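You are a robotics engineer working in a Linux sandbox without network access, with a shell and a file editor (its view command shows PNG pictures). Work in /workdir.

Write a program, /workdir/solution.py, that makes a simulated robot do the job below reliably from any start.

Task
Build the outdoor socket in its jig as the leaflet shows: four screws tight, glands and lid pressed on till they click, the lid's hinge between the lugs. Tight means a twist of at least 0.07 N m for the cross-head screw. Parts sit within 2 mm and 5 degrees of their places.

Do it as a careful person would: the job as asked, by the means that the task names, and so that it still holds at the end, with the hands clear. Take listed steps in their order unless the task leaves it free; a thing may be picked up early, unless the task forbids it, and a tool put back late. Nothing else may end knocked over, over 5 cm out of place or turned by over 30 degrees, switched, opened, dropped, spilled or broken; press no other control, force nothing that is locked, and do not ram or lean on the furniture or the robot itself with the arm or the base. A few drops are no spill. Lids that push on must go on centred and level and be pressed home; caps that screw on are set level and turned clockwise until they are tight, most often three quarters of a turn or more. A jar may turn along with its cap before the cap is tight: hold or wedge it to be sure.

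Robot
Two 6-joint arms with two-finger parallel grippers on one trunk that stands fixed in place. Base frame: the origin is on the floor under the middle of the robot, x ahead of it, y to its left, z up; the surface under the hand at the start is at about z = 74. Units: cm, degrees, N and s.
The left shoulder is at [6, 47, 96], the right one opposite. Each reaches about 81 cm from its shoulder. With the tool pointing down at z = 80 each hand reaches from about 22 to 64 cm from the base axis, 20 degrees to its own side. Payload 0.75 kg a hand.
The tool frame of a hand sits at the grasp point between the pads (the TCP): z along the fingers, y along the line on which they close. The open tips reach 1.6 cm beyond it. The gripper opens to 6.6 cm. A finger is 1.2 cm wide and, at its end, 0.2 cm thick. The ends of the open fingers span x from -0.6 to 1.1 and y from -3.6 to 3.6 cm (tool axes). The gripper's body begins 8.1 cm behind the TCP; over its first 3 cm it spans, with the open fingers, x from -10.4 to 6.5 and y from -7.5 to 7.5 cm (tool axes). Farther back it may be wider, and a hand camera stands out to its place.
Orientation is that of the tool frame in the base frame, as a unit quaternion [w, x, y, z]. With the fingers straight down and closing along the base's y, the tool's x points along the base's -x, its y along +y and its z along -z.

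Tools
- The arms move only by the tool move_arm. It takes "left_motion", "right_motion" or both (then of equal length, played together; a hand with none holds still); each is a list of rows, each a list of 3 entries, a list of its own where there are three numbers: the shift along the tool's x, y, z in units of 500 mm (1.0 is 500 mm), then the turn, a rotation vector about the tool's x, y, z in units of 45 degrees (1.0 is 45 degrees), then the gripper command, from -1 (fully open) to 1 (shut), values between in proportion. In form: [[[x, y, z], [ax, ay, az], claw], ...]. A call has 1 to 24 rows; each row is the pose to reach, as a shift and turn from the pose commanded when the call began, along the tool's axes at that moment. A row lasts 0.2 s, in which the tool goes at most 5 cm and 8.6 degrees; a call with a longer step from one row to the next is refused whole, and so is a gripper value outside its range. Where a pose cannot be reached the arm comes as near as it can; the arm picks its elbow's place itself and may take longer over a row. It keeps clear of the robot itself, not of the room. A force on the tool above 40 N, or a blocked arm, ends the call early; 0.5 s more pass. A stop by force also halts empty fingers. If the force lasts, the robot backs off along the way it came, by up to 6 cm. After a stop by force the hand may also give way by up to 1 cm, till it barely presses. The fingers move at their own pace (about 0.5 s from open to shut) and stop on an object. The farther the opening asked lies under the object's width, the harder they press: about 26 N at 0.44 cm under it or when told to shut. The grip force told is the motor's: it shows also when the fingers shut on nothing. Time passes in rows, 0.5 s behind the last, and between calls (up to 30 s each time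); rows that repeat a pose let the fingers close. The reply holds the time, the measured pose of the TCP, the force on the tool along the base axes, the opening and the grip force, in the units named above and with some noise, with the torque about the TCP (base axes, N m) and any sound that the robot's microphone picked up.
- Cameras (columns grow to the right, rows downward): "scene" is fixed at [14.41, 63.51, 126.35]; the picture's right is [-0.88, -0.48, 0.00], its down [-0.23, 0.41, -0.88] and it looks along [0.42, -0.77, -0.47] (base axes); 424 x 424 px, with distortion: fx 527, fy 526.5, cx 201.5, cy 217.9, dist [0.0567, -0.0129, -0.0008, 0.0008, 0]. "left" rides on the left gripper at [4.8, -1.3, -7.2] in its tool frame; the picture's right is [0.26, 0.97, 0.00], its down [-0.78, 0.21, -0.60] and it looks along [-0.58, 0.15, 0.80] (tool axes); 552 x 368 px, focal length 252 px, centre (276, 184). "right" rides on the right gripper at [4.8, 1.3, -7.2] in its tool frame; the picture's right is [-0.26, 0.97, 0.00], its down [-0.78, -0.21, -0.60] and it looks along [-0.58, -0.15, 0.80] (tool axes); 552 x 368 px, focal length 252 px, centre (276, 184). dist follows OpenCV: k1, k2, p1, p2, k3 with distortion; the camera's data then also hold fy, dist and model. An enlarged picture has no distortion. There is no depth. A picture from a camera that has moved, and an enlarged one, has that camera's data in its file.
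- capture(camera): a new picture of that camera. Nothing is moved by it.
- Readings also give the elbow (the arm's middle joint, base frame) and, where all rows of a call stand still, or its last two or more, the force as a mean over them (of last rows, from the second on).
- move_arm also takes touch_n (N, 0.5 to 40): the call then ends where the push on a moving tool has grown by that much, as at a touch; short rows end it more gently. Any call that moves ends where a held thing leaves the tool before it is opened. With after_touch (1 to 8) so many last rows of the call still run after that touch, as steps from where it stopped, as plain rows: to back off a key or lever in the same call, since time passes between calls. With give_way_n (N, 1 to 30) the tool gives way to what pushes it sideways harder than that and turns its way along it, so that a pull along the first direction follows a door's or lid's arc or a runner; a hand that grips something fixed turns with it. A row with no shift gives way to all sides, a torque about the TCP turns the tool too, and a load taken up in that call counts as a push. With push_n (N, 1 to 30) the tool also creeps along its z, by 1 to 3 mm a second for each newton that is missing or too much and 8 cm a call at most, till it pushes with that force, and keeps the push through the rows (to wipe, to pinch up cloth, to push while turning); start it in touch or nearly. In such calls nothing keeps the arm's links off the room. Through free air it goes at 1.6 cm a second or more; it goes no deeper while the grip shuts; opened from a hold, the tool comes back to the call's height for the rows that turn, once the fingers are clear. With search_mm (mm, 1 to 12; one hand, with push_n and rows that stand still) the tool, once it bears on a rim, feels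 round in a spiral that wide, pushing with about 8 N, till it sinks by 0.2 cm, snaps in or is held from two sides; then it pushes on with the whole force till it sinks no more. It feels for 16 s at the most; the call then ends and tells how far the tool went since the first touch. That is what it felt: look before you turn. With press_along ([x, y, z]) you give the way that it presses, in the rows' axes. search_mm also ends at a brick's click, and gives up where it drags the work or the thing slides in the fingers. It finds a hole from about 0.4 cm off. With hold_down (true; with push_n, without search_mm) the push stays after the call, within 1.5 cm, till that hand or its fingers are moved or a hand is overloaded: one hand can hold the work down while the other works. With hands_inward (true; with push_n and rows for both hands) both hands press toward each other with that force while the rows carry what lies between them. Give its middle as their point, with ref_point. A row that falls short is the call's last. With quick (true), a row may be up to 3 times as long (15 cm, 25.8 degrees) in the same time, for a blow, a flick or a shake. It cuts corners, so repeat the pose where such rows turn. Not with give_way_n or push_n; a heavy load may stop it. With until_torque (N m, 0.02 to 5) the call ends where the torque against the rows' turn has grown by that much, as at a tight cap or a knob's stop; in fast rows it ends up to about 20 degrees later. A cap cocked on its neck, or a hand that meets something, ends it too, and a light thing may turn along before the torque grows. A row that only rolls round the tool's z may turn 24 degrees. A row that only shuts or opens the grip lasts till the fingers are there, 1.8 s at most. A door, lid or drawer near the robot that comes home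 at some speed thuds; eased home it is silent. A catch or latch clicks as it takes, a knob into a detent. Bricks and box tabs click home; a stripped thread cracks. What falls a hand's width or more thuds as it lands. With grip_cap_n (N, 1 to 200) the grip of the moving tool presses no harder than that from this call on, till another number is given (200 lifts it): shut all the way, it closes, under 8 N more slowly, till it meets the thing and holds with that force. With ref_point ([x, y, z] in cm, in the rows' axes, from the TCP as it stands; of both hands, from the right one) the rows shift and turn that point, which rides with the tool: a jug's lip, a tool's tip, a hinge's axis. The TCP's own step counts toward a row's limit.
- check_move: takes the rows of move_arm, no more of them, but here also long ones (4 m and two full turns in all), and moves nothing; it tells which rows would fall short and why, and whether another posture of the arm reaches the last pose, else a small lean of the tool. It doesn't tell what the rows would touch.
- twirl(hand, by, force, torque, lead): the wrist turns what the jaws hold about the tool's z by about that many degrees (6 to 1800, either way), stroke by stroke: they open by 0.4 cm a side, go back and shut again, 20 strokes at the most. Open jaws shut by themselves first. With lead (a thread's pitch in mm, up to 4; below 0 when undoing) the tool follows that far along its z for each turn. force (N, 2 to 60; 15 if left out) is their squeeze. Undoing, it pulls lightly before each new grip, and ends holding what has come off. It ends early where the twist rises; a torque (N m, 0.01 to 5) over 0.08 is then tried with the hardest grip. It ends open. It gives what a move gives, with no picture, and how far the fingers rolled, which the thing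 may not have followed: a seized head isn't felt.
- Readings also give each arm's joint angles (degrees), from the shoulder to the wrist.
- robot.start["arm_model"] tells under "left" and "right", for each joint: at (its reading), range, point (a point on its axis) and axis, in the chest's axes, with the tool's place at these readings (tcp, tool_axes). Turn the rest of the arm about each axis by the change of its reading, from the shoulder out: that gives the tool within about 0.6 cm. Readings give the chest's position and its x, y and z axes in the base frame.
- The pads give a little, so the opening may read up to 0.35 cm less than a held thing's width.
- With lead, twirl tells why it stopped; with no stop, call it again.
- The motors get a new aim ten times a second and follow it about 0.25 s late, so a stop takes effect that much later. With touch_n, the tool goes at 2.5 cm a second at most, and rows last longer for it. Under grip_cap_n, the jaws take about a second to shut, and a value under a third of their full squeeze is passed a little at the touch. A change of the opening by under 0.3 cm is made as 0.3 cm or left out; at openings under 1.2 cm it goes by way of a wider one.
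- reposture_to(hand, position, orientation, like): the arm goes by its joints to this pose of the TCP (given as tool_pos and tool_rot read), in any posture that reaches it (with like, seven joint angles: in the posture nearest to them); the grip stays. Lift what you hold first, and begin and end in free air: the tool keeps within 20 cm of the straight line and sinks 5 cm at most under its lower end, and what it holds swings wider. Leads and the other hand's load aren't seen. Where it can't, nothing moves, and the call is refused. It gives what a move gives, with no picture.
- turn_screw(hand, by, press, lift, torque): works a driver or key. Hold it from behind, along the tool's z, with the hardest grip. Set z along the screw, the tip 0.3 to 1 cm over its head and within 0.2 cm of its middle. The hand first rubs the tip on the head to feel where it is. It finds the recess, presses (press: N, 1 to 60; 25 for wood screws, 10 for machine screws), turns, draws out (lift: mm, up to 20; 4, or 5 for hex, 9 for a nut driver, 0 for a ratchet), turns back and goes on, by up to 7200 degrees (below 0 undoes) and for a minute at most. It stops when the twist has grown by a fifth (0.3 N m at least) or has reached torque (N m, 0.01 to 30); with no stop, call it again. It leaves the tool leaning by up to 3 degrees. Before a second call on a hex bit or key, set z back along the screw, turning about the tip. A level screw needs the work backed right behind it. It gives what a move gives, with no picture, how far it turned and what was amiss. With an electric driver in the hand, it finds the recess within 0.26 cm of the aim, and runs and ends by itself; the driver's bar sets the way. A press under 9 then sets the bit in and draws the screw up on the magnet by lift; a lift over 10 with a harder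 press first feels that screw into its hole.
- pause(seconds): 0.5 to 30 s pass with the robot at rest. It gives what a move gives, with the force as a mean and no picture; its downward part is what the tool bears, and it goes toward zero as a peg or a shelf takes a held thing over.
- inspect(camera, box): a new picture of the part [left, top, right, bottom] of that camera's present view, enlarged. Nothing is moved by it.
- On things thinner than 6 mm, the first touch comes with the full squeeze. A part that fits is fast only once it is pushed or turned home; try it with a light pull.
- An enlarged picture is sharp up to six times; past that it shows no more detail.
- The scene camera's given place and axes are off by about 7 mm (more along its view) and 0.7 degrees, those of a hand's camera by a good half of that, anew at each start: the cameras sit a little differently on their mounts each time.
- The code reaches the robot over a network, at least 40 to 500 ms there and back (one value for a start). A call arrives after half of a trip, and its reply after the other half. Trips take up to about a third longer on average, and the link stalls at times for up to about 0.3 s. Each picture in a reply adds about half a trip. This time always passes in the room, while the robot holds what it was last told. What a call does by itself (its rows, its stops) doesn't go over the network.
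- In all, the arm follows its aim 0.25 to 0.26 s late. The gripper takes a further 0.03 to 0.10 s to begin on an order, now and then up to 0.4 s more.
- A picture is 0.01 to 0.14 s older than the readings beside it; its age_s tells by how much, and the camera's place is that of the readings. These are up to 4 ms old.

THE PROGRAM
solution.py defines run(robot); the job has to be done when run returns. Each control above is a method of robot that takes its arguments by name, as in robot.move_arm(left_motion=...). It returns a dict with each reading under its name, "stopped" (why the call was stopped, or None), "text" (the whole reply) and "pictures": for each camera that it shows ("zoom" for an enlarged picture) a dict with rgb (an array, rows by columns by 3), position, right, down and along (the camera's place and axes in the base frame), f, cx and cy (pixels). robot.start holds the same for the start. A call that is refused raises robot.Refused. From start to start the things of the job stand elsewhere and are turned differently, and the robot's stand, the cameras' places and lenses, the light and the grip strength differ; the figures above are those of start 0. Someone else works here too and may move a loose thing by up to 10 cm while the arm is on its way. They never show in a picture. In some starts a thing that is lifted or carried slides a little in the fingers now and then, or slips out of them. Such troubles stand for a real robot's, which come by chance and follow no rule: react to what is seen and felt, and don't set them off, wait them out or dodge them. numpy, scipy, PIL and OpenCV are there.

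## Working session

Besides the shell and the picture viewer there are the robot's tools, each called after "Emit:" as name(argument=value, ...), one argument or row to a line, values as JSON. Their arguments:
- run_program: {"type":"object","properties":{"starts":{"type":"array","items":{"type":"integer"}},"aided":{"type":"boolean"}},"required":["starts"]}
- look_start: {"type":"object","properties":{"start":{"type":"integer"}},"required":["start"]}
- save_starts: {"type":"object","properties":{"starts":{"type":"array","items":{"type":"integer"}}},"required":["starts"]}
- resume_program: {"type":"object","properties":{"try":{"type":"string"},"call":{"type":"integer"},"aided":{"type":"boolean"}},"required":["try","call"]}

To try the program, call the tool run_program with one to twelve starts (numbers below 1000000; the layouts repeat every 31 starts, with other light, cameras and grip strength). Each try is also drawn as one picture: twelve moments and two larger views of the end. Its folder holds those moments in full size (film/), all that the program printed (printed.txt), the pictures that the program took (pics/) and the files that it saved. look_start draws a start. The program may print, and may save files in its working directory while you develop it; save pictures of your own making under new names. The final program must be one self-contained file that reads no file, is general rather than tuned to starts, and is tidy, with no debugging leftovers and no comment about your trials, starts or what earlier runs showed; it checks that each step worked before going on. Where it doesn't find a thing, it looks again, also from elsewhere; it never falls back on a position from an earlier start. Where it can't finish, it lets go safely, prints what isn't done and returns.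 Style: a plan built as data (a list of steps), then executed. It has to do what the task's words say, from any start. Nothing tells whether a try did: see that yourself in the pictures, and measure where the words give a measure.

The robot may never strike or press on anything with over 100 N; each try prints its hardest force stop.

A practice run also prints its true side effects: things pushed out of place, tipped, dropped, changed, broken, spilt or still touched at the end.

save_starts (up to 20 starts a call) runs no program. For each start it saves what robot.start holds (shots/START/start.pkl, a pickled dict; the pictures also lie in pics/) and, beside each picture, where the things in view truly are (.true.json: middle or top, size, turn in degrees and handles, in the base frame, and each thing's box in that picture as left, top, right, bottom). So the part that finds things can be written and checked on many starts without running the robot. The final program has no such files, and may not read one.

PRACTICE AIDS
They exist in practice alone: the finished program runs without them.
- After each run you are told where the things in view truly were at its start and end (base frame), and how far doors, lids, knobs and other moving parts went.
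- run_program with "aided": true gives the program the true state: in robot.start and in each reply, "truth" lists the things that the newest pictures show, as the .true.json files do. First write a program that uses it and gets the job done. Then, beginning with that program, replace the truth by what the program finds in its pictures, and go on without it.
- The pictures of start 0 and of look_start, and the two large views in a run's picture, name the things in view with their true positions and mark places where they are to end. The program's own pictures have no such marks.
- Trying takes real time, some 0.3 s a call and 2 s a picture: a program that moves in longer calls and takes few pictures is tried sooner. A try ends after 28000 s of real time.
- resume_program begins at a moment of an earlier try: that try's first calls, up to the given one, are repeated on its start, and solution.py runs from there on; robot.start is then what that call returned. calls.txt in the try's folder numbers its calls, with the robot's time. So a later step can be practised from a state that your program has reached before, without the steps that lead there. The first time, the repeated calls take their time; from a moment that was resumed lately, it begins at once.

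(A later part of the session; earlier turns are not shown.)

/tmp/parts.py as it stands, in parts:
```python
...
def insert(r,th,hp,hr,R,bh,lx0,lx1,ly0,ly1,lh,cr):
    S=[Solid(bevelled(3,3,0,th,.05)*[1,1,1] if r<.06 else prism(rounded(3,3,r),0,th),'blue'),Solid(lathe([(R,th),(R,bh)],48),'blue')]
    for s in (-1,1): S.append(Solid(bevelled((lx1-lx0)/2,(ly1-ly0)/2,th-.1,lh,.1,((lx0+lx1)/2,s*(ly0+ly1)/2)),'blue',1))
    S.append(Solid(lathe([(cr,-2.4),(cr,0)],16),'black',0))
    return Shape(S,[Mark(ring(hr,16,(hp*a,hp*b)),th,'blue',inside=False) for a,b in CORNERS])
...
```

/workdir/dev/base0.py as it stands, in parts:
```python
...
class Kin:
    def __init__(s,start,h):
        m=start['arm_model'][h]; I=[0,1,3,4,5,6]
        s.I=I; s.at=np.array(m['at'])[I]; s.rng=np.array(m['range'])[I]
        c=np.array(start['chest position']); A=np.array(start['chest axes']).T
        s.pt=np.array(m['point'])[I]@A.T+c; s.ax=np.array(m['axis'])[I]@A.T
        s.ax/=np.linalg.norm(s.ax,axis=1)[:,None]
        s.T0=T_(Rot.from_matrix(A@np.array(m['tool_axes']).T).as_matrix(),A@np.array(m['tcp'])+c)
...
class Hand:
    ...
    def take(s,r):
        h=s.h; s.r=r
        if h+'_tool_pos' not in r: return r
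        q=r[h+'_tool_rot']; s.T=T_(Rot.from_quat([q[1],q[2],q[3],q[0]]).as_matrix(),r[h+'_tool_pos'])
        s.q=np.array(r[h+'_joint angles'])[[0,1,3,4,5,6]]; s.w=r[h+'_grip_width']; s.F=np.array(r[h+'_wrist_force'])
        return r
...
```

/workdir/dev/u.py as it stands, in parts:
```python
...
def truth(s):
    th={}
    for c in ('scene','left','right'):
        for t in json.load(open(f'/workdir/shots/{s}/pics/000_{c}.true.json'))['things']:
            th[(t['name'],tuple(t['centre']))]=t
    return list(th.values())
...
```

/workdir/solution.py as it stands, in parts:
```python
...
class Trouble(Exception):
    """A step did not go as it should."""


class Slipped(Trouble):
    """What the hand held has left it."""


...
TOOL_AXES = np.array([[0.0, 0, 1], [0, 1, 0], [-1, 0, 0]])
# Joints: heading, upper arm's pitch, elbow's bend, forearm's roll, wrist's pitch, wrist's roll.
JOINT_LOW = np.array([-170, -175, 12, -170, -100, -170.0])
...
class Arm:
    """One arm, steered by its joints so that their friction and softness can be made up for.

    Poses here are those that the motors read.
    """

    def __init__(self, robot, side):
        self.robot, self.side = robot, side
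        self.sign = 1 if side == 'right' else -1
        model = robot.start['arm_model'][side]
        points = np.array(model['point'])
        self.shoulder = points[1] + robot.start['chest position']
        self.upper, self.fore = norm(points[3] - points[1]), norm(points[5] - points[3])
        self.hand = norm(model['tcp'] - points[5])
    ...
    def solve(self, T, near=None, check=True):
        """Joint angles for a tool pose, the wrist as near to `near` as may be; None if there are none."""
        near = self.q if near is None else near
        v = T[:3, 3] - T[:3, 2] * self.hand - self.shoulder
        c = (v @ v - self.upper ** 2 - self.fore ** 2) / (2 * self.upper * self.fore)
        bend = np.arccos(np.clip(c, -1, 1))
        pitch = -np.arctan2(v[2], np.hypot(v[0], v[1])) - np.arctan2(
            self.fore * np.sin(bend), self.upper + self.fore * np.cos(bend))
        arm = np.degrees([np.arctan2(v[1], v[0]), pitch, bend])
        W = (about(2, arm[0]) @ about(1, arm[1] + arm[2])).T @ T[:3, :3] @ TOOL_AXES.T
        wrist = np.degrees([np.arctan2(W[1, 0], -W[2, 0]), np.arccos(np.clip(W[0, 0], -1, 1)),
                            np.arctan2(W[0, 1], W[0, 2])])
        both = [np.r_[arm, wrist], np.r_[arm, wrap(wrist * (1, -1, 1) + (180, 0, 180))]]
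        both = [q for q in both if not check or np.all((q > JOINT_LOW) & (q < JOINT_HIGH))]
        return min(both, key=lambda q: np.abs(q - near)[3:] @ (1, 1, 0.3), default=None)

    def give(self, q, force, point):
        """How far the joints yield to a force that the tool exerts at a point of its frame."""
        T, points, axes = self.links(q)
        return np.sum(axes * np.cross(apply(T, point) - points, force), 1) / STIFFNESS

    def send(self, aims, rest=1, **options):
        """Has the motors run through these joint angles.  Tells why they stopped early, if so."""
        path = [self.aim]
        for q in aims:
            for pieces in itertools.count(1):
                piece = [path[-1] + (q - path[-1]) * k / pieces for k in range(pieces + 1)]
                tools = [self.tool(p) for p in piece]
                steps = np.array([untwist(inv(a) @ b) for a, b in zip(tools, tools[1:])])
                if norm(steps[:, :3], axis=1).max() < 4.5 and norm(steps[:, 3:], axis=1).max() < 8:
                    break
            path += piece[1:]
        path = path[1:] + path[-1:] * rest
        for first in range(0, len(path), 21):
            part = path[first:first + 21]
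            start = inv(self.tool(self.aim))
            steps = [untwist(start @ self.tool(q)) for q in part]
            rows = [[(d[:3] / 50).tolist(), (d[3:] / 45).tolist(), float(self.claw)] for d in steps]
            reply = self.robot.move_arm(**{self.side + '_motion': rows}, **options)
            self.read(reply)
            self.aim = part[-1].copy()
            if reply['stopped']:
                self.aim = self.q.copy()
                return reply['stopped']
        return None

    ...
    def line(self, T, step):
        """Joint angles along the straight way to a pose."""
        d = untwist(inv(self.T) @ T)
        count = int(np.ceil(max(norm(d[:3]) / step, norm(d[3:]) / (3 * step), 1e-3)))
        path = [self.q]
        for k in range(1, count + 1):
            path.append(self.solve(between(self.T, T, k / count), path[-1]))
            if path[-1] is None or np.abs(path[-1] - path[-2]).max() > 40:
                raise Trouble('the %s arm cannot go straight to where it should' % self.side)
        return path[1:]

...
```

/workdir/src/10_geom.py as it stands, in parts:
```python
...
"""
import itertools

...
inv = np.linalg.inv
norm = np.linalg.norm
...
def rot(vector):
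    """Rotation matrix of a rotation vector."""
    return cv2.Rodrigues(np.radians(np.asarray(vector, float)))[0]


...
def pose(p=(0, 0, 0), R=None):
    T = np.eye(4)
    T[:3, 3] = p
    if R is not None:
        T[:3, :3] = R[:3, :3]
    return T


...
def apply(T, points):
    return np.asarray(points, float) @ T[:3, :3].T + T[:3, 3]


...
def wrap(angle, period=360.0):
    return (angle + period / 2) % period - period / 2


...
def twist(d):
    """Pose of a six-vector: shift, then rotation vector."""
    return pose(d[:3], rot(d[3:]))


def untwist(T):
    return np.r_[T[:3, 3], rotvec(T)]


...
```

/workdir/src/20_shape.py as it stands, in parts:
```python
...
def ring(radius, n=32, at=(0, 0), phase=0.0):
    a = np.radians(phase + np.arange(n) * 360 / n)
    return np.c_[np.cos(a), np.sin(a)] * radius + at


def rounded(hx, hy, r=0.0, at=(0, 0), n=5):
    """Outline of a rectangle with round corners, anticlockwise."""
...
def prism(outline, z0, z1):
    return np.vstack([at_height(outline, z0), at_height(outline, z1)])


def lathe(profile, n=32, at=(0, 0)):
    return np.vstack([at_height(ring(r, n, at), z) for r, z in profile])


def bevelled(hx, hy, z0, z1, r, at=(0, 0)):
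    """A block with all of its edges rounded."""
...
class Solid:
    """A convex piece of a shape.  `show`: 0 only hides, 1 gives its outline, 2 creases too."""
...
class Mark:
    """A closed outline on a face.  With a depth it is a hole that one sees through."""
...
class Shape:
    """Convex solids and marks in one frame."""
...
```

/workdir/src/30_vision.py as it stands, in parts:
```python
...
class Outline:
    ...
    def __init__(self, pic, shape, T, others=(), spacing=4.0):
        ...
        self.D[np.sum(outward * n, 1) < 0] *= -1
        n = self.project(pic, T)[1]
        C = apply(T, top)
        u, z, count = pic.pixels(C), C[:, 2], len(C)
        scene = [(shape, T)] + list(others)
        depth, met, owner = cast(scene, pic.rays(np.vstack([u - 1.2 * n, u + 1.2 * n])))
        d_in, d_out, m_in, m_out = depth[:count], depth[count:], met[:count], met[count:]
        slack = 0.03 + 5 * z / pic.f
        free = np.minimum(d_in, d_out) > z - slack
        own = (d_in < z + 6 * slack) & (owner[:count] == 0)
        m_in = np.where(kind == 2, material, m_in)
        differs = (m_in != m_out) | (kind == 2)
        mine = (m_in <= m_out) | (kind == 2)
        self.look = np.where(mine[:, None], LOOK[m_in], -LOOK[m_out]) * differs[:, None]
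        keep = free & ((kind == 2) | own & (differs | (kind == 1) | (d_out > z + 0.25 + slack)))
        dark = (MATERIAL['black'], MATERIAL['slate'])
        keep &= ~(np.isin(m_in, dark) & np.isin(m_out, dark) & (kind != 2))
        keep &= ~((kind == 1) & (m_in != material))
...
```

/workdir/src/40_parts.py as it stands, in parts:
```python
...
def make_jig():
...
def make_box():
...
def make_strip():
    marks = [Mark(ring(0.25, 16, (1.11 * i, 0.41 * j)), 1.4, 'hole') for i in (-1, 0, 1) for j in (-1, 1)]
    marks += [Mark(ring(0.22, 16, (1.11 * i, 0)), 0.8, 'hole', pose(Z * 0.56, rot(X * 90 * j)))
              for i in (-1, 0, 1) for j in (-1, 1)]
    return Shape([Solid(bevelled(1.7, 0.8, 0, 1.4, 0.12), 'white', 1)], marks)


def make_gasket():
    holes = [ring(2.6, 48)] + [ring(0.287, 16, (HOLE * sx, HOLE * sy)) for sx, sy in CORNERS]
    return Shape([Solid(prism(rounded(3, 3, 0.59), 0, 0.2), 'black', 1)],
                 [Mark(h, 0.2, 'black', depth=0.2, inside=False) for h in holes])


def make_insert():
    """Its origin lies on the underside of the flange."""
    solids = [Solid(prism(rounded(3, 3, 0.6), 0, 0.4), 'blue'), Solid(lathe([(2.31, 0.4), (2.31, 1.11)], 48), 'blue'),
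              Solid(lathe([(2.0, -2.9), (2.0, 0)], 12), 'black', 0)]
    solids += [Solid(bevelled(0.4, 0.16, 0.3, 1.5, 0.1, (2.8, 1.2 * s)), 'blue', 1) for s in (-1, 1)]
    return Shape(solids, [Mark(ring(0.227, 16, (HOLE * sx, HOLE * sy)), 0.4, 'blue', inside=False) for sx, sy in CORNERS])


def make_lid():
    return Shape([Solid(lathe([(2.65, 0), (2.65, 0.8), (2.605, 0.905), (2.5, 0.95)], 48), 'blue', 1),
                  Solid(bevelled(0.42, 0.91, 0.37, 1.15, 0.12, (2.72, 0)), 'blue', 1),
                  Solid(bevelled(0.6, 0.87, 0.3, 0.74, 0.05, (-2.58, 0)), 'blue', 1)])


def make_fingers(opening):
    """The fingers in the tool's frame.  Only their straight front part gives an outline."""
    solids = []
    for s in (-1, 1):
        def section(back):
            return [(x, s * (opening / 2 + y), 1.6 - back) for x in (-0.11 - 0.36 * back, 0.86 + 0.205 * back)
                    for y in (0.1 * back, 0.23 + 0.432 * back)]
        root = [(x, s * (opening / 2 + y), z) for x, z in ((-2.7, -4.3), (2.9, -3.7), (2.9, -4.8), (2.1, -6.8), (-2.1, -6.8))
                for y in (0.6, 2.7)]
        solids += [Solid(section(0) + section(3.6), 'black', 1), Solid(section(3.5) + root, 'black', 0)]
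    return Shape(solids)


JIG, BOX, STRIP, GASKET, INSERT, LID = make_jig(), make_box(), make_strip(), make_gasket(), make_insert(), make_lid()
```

View /tmp/a.png

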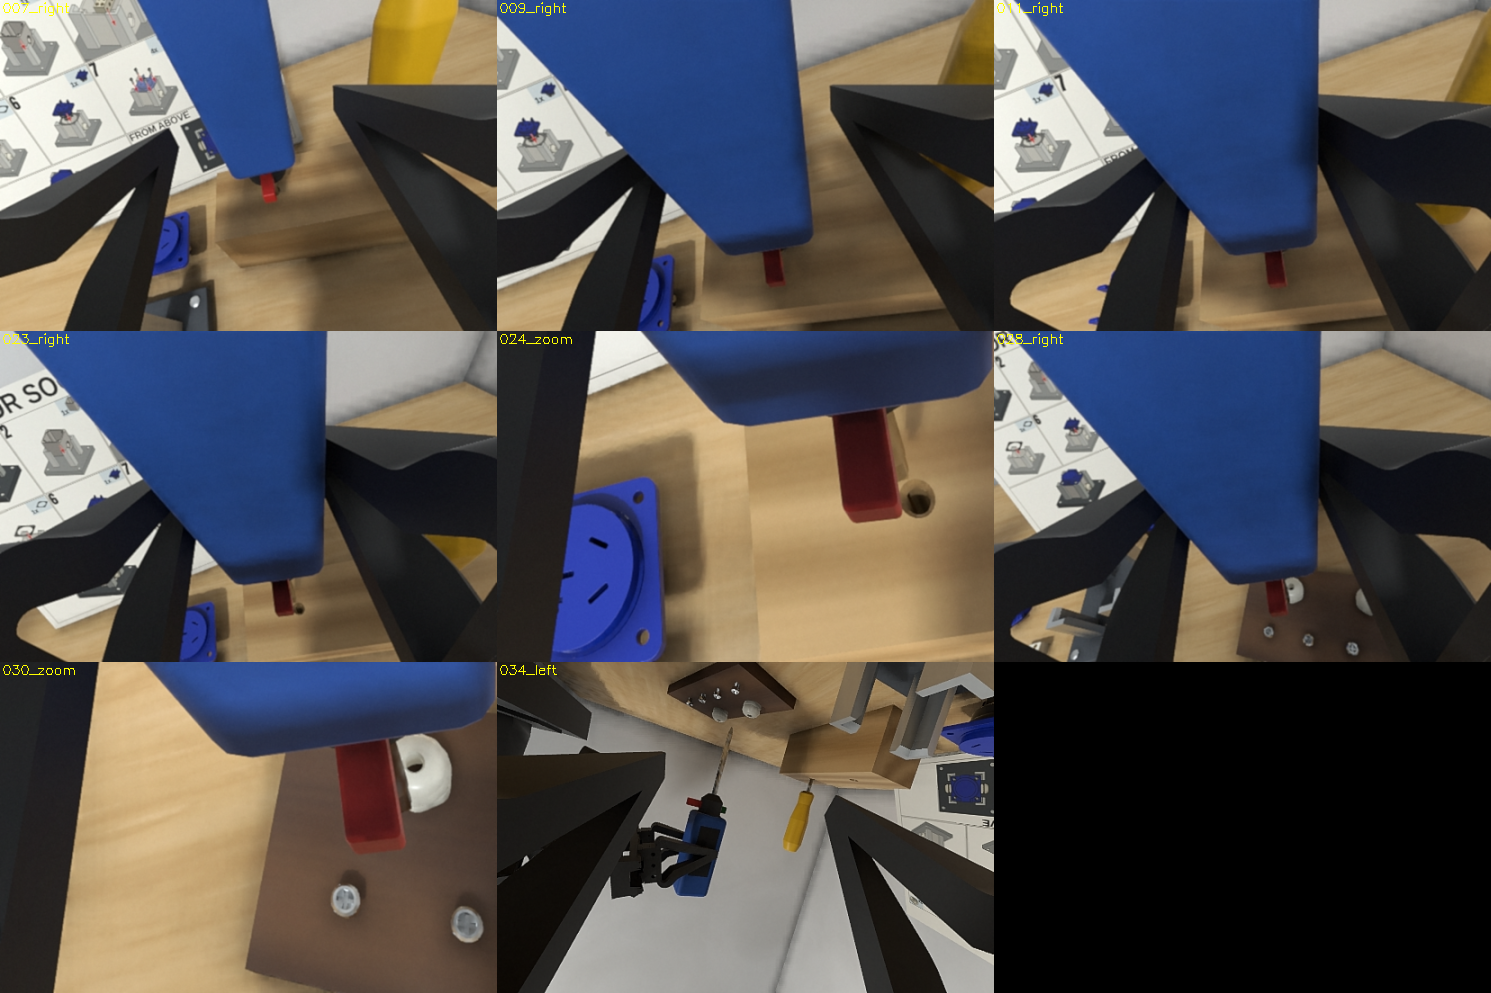

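```bash
cd /workdir
python3 - <<'E'
import re
s=open('/workdir/src/30_vision.py').read()
s=s.replace("""        free = np.minimum(d_in, d_out) > z - slack
""","""        grazed = (owner[:count] == 0) & (kind == 0) & (m_in == material)
        free = np.minimum(d_in + 3 * grazed, d_out) > z - slack
""")
open('/workdir/src/30_vision.py','w').write(s)
s=open('/workdir/src/40_parts.py').read()
s=s[:s.index('JIG, BOX, STRIP')]
s=s.replace('def make_fingers(opening):','''def make_gland():
    """Its origin lies on its shoulder; the thread points down."""
    return Shape([Solid(lathe([(0.9, -0.9), (0.9, 0)], 24), 'white', 1),
                  Solid(lathe([(1.13, 0), (1.13, 0.9), (0.95, 1.25), (0.6, 1.4)], 24), 'white', 1)],
                 [Mark(ring(0.28, 16), 1.4, 'hole')])


def make_screw():
    """Its origin lies on top of its head."""
    return Shape([Solid(lathe([(0.45, -0.3), (0.45, -0.08), (0.38, 0)], 24), 'bright', 1),
                  Solid(lathe([(0.2, -2.0), (0.2, -0.3)], 12), 'bright', 0)])


def make_driver():
    """Its origin is the tip of its bit."""
    solids = [Solid(bevelled(2.08, 2.1, 11.37, 22, 0.75), 'blue', 1),
              Solid(lathe([(0.7, 8.6), (1.37, 9.68), (1.37, 11.4)], 24), 'black', 1),
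              Solid(prism(rounded(1.53, 0.37, 0, (-1.53, 0)), 10.2, 11.0), 'red', 1),
              Solid(lathe([(0.05, 0), (0.3, 0.8), (0.3, 8.6)], 12), 'steel', 0)]
    return Shape(solids, [Mark(rounded(1.5, 3.09), 2.1, 'black', pose(Z * 15.9, rot(X * 90 * s))) for s in (-1, 1)])


def make_block():
    """The tool block with the hand driver in it, about the hole for the electric one."""
    return Shape([Solid(prism(rounded(3.5, 9.5, 0, (0, -4.2)), -7, 0), 'wood', 1),
                  Solid(lathe([(0.9, 2.2), (1.6, 9), (1.2, 12.6)], 16, (0, -8.35)), 'yellow', 1)],
                 [Mark(ring(0.55, 24), 0, 'hole')])


def make_fingers(opening):''')
s+='''JIG, BOX, STRIP, GASKET, INSERT, LID = make_jig(), make_box(), make_strip(), make_gasket(), make_insert(), make_lid()
GLAND, SCREW, DRIVER, BLOCK = make_gland(), make_screw(), make_driver(), make_block()
STAND = Shape([Solid(prism(rounded(4.5, 8.5), -1.3, 0), 'brown', 1)])
REST = Shape([Solid(prism(rounded(4, 2), -1.3, 0), 'wood', 0)])
'''
open('/workdir/src/40_parts.py','w').write(s)
E
cat > src/50_arm.py <<'E'

# ---------------------------------------------------------------- the arms

class Trouble(Exception):
    """A step did not go as it should."""


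class Slipped(Trouble):
    """What the hand held has left it."""


OPEN = 6.6
TIP = np.array([0.375, 0, 1.6])          # between the fingers' ends, in the tool's frame
TOOL_AXES = np.array([[0.0, 0, 1], [0, 1, 0], [-1, 0, 0]])
# Joints: heading, upper arm's pitch, elbow's bend, forearm's roll, wrist's pitch, wrist's roll.
JOINT_LOW = np.array([-170, -175, 12, -175, -100, -175.0])
JOINT_HIGH = np.array([170, -11, 140, 175, 121, 175.0])
FRICTION = np.array([0.35, 0.72, 0.5, 0.15, 0.2, 0.25])      # half of each joint's dead band
SAG = np.array([0, 0.65, -0.25, 0, 0.35, 0])                 # where each rests, from its aim
STIFFNESS = np.array([125.0, 440, 390, 100, 200, 60])        # N cm per degree


def about(axis, angle):
    c, s = math.cos(math.radians(angle)), math.sin(math.radians(angle))
    return np.array([[[1, 0, 0], [0, c, -s], [0, s, c]], [[c, 0, s], [0, 1, 0], [-s, 0, c]],
                     [[c, -s, 0], [s, c, 0], [0, 0, 1]]][axis])


class Arm:
    """One arm, steered by its joints so that their friction and softness can be made up for.

    The hand truly lies a little off the pose that the motors read: `shift` and `tilt` hold the
    difference, as last seen through its camera.
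    """

    def __init__(self, robot, side):
        self.robot, self.side = robot, side
        self.sign = 1 if side == 'right' else -1
        model = robot.start['arm_model'][side]
        points = np.array(model['point'])
        self.shoulder = points[1] + robot.start['chest position']
        self.upper, self.fore = norm(points[3] - points[1]), norm(points[5] - points[3])
        self.hand = norm(model['tcp'] - points[5])
        self.shift, self.tilt = np.zeros(3), np.eye(3)
        self.camera = self.lens = None
        self.held = self.grip = None
        self.heard = ''
        self.read(robot.start)
        self.aim, self.claw = self.q.copy(), -1.0
        self.sag, self.way = SAG.copy(), np.zeros(6)

    # ---- kinematics

    def read(self, reply):
        w, x, y, z = reply[self.side + '_tool_rot']
        self.reading = pose(reply[self.side + '_tool_pos'], Rotation.from_quat([x, y, z, w]).as_matrix())
        wrist = np.array(reply[self.side + '_joint angles'][4:]) * (self.sign, 1, self.sign)
        self.q = min(self.postures(self.reading), key=lambda q: np.abs(wrap(q[3:] - wrist)).sum())
        self.width = reply[self.side + '_grip_width']
        self.force = np.array(reply.get(self.side + '_mean force', reply[self.side + '_wrist_force']))

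    def true(self, reading):
        return pose(reading[:3, 3] + self.shift, self.tilt @ reading[:3, :3])

    @property
    def T(self):
        return self.true(self.reading)

    def links(self, q):
        """The tool's pose as it would be read, and a point on each joint's axis with the axis."""
        base = about(2, q[0])
        elbow = self.shoulder + base @ about(1, q[1])[:, 0] * self.upper
        fore = base @ about(1, q[1] + q[2])
        wrist = elbow + fore[:, 0] * self.fore
        rolled = fore @ about(0, q[3])
        hand = rolled @ about(1, q[4]) @ about(0, q[5])
        points = np.array([self.shoulder, self.shoulder, elbow, wrist, wrist, wrist])
        axes = np.array([Z, base[:, 1], base[:, 1], fore[:, 0], rolled[:, 1], hand[:, 0]])
        return pose(wrist + hand[:, 0] * self.hand, hand @ TOOL_AXES), points, axes

    def tool(self, q):
        return self.true(self.links(q)[0])

    def postures(self, reading):
        """The two sets of joint angles that give a reading, whether the joints allow them or not."""
        x, y, z = reading[:3, 3] - reading[:3, 2] * self.hand - self.shoulder
        c = (x * x + y * y + z * z - self.upper ** 2 - self.fore ** 2) / (2 * self.upper * self.fore)
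        bend = math.acos(min(max(c, -1), 1))
        pitch = -math.atan2(z, math.hypot(x, y)) - math.atan2(
            self.fore * math.sin(bend), self.upper + self.fore * math.cos(bend))
        arm = [math.degrees(a) for a in (math.atan2(y, x), pitch, bend)]
        W = (about(2, arm[0]) @ about(1, arm[1] + arm[2])).T @ reading[:3, :3] @ TOOL_AXES.T
        a, b, c = np.degrees([math.atan2(W[1, 0], -W[2, 0]), math.acos(min(max(W[0, 0], -1), 1)),
                              math.atan2(W[0, 1], W[0, 2])])
        return np.array([arm + [a, b, c], arm + [wrap(a + 180), -b, wrap(c + 180)]])

    def solve(self, T, near=None, spare=0.0):
        """Joint angles for a tool pose, the wrist as near to `near` as may be; None if there are none."""
        near = self.q if near is None else near
        both = self.postures(pose(T[:3, 3] - self.shift, self.tilt.T @ T[:3, :3]))
        spare = spare * np.array([1, 1, 2, 2, 1, 2])
        both = both[np.all((both > JOINT_LOW + spare) & (both < JOINT_HIGH - spare), 1)]
        return min(both, key=lambda q: np.abs(q - near)[3:] @ (1, 1, 0.3), default=None)

    def line(self, T, step=1.0, q=None):
        """Joint angles along the straight way to a pose."""
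        path = [self.q if q is None else q]
        start = self.tool(path[0])
        d = untwist(inv(start) @ T)
        count = int(np.ceil(max(norm(d[:3]) / step, norm(d[3:]) / (3 * step), 1e-3)))
        for k in range(1, count + 1):
            path.append(self.solve(start @ twist(d * k / count), path[-1]))
            if path[-1] is None or np.abs(path[-1] - path[-2]).max() > 40:
                raise Trouble('the %s arm cannot go straight to where it should' % self.side)
        return path[1:]

    def give(self, q, force, point):
        """How far the joints yield to a force that the tool exerts at a point of its frame."""
        T, points, axes = self.links(q)
        return np.sum(axes * np.cross(apply(T, point) - points, force), 1) / STIFFNESS

    def off(self, T, point=TIP):
        """From where a point of the tool would be at pose T to where it is."""
        return apply(self.T, point) - apply(T, point)

    # ---- moves

    def rows(self, aims):
        start = inv(self.links(self.aim)[0])
        steps = [untwist(start @ self.links(q)[0]) for q in aims]
        return {self.side + '_motion': [[(d[:3] / 50).tolist(), (d[3:] / 45).tolist(), float(self.claw)]
                                        for d in steps]}

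    def allowed(self, aims):
        """Whether the robot lets the arm through these joint angles."""
        return 'short' not in self.robot.check_move(**self.rows(aims))['text']

    def send(self, aims, rest=1, **options):
        """Has the motors run through these joint angles.  Tells why they stopped early, if so."""
        path = [self.aim]
        for q in aims:
            for pieces in itertools.count(1):
                piece = [path[-1] + (q - path[-1]) * k / pieces for k in range(pieces + 1)]
                tools = [self.links(p)[0] for p in piece]
                steps = np.array([untwist(inv(a) @ b) for a, b in zip(tools, tools[1:])])
                if norm(steps[:, :3], axis=1).max() < 4.5 and norm(steps[:, 3:], axis=1).max() < 8:
                    break
            path += piece[1:]
        path = path[1:] + path[-1:] * rest
        for part in np.array_split(path, (len(path) + 23) // 24):
            reply = self.robot.move_arm(**self.rows(part), **options)
            self.read(reply)
            self.aim = part[-1].copy()
            self.heard += reply['text']
            if reply['stopped']:
                self.aim = self.q.copy()
                return reply['stopped']
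            if 'out of reach' in reply['text']:
                self.reset()
                raise Trouble('the %s arm fell short of a pose' % self.side)
        return None

    def reset(self):
        """Makes the pose that is commanded the one that is read."""
        x, y, z, w = Rotation.from_matrix(self.reading[:3, :3]).as_quat()
        self.aim = self.q.copy()
        self.read(self.robot.reposture_to(hand=self.side, position=self.reading[:3, 3].tolist(),
                                          orientation=[w, x, y, z]))

    def follow(self, path, learn=0.6, rest=1, **options):
        """Runs the joints along a path, each aimed ahead by its friction and its sag."""
        start, last, aims = self.q, self.q, []
        way = np.where(np.abs(path[-1] - start) > 0.05, np.sign(path[-1] - start), 0)
        for k, q in enumerate(path):
            moving = np.abs(q - last) > 0.25
            way = np.where(moving, np.sign(q - last), way)
            last = np.where(moving, q, last)
            aims += [p + way * FRICTION - self.sag for p in ([start, q] if k == 0 else [q])]
        stopped = self.send(aims, rest, **options)
        if not stopped:
            moved = np.abs(np.array(path) - start).max(0) > 0.3
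            self.sag += learn * np.clip(self.q - path[-1], -1.5, 1.5) * moved
        self.way = way
        return stopped

    def go(self, T, step=1.0, **options):
        return self.follow(self.line(T, step), **options)

    def settle(self, T, way=-Z, point=TIP, within=0.08, tries=5):
        """Comes to rest at T with every joint last turned as it will turn when going on along `way`."""
        q = self.line(T)[-1]
        back = self.line(pose(-way * 0.7) @ T, q=q)[-1] - q
        back = np.where(back < 0, -1, 1) * np.maximum(np.abs(back), 0.4)
        for _ in range(tries):
            lead = self.line(self.tool(q + back))
            stopped = self.follow(lead + [q + back * k for k in (1, 0.65, 0.35, 0.15, 0)], learn=0.7, rest=2)
            if stopped:
                raise Trouble('the %s arm was stopped: %s' % (self.side, stopped))
            off = self.off(T, point)
            if norm(off - way * (off @ way) * 0.6) < within:
                break

    def push(self, forces, point=TIP, T=None, rest=3):
        """Exerts these forces in turn at a point of the tool, which stays at T or where it is."""
        q = self.q if T is None else self.line(T)[-1]
        loads = [self.give(q, force, point) for force in forces]
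        return self.send([q - self.sag + d + np.clip(2 * d, -0.7 * FRICTION, 0.7 * FRICTION) for d in loads], rest)

    def jaws(self, opening, squeeze=200):
        """Sets the opening; 0 shuts the fingers with at most that force."""
        self.claw = float(np.clip(1 - 2 * opening / OPEN, -1, 1))
        for _ in range(4):
            before = self.width
            self.send([self.aim], rest=4, grip_cap_n=squeeze)
            if abs(self.width - opening) < 0.15 or abs(self.width - before) < 0.05:
                break
E
sed -i 's/^import itertools$/import itertools\nimport math/' src/10_geom.py
export OMP_NUM_THREADS=1 OPENBLAS_NUM_THREADS=1; cat > /tmp/a.py <<'E'
import sys; sys.path.insert(0,'/workdir/dev')
from lib import *
for s in range(31):
    t={x['name']:x for x in truth(s)}; o='%2d '%s
    for n in ('large socket box','terminal strip','large gasket','large socket insert','large socket lid','screw stand','electric cross screwdriver'):
        o+=('%3.0f %3.0f %4.0f |'%(*t[n]['centre'][:2],wrap(t[n]['yaw']+90)) if n in t else '      -      |')
    print(o)
E
python3 /tmp/a.py
```

```text
 0  32 -10  -96 | 47   7  179 | 39  15   24 | 61  -7   89 | 54  14   33 | 42 -28  -23 | 60 -20   -7 |
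 1  37  34  151 | 36  19  -35 | 44  23  -33 | 41  10 -168 | 58  23  142 | 40 -22  -27 | 60 -21   -3 |
 2  44  10   -8 | 39 -15    6 | 43  25   22 | 62   7   54 | 62  18   54 | 46 -29    4 | 61 -18  -14 |
 3  38  -7  -14 | 46 -16    8 | 64  27  -37 | 65  -5  -12 | 58  13  132 | 50 -32   -6 | 65 -31   -3 |
 4  52  11   87 | 61  15  136 | 45  28  -33 | 27   1  -51 | 56  24    0 | 49 -29    9 | 60 -19    2 |
 5  52   9   34 | 65   6 -124 | 43  23    5 | 50  37    3 | 57  23  -84 | 44 -28    2 | 60 -24    1 |
 6  51  11  -94 | 39   8   70 | 35  23   29 | 63   8  167 | 62  21 -129 | 39 -21   15 | 65 -25  -30 |
 7  47  11   33 | 32  16    1 | 38  24    1 | 59  -6  148 | 48  25  -37 | 38 -20  -30 | 60 -25   22 |
 8  32  14  157 | 39 -10  153 | 50  28    9 | 49   7   36 | 61  19   71 | 41 -28   18 | 64 -22   14 |
 9  42   7  -28 | 46  26   49 | 56  13  -24 | 35 -15  168 | 59  -5  144 | 40 -34  -33 | 58 -33    2 |
10  34  -6  131 | 61   2   12 | 44  33    1 | 52   8   91 | 60  26    4 | 49 -25   -2 | 61 -21   -6 |
11  49   5  -15 | 38  19 -140 | 47  24   24 | 39 -23   69 | 60  15  -94 | 52 -28   -3 | 62 -28    0 |
12  38  -6   -5 | 57   5  -31 | 36  22    3 | 39   9   56 | 49  26   10 | 48 -24   -5 | 60 -22   -6 |
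13  50   9   20 | 34  30  -26 | 40  19    8 | 39   7 -127 | 62  16 -134 | 45 -23   -4 | 61 -19    0 |
14  38   3  126 | 59   6   22 | 47  27    9 | 40  17  101 | 57  17   23 | 38 -21  -26 | 62 -20    1 |
15  34   3  136 | 57   0  137 | 44  13    0 | 64  25  -91 | 55  16 -148 | 38 -32  -33 | 58 -29    1 |
16  31   4  131 | 50  17   -1 | 38  30   17 | 60 -10  125 | 56  10  170 | 40 -22  -21 | 59 -23   12 |
17  37   7  -97 | 36  -5    1 | 38  21   -2 | 26  17 -151 | 53  20  -98 | 40 -27   -4 | 63 -25  -20 |
18  41   9 -139 | 38  -4  166 | 44  33   -5 | 36 -11 -101 | 47  22 -165 | 44 -29    6 | 60 -21    2 |
19  40   9  162 | 50  11   21 | 44  32  -15 | 34  -6 -110 | 62   6   63 | 42 -23  -30 | 60 -22    4 |
20  45  11  -60 | 52 -14  163 | 43  26   20 | 56   7 -121 | 55  17 -117 | 36 -19   -1 | 61 -24    0 |
21  32  -1 -155 | 33  14 -117 | 46  27  -31 | 49   8  -67 | 50  17   92 | 35 -23   24 | 58 -20    3 |
22  34   4 -168 | 56   9  -42 | 54  28   22 | 31  20   84 | 47  10 -124 | 47 -27    6 | 60 -20   -9 |
23  38  -3 -110 | 58  21 -144 | 48  24  -39 | 63   0    4 | 64  11  117 | 43 -26  -17 | 59 -20   12 |
24  47  12   80 | 36  23 -169 | 50  31  -24 | 39   2   75 | 56  15  -26 | 44 -29  -24 | 58 -21   -1 |
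25  52   9  -84 | 60  32 -177 | 44  21  -16 | 42  -4   -3 | 63   8 -112 | 46 -22  -16 | 62 -26   -1 |
26  39   7  -50 | 49   6 -157 | 38  29   14 | 42 -10 -176 | 55  21   -5 | 40 -27   31 | 60 -24    6 |
27  34  14  155 | 63 -11  126 | 60  31   -9 | 39  -3   52 | 47  18 -124 | 42 -24   -4 | 59 -21   16 |
28  37  15 -100 | 50  20  -36 | 52  31  -24 | 62   8 -106 | 66  21  -29 | 53 -24    3 | 66 -23   -3 |
29  42  19   91 | 61  -4   87 | 54  32   31 | 36   4   52 | 62  17   34 | 41 -24   25 | 60 -26   20 |
30  30  -3  -13 | 62   1 -103 | 41   5   -3 | 36 -13   82 | 54  10   -7 | 39 -31  -32 | 61 -31    2 |
```

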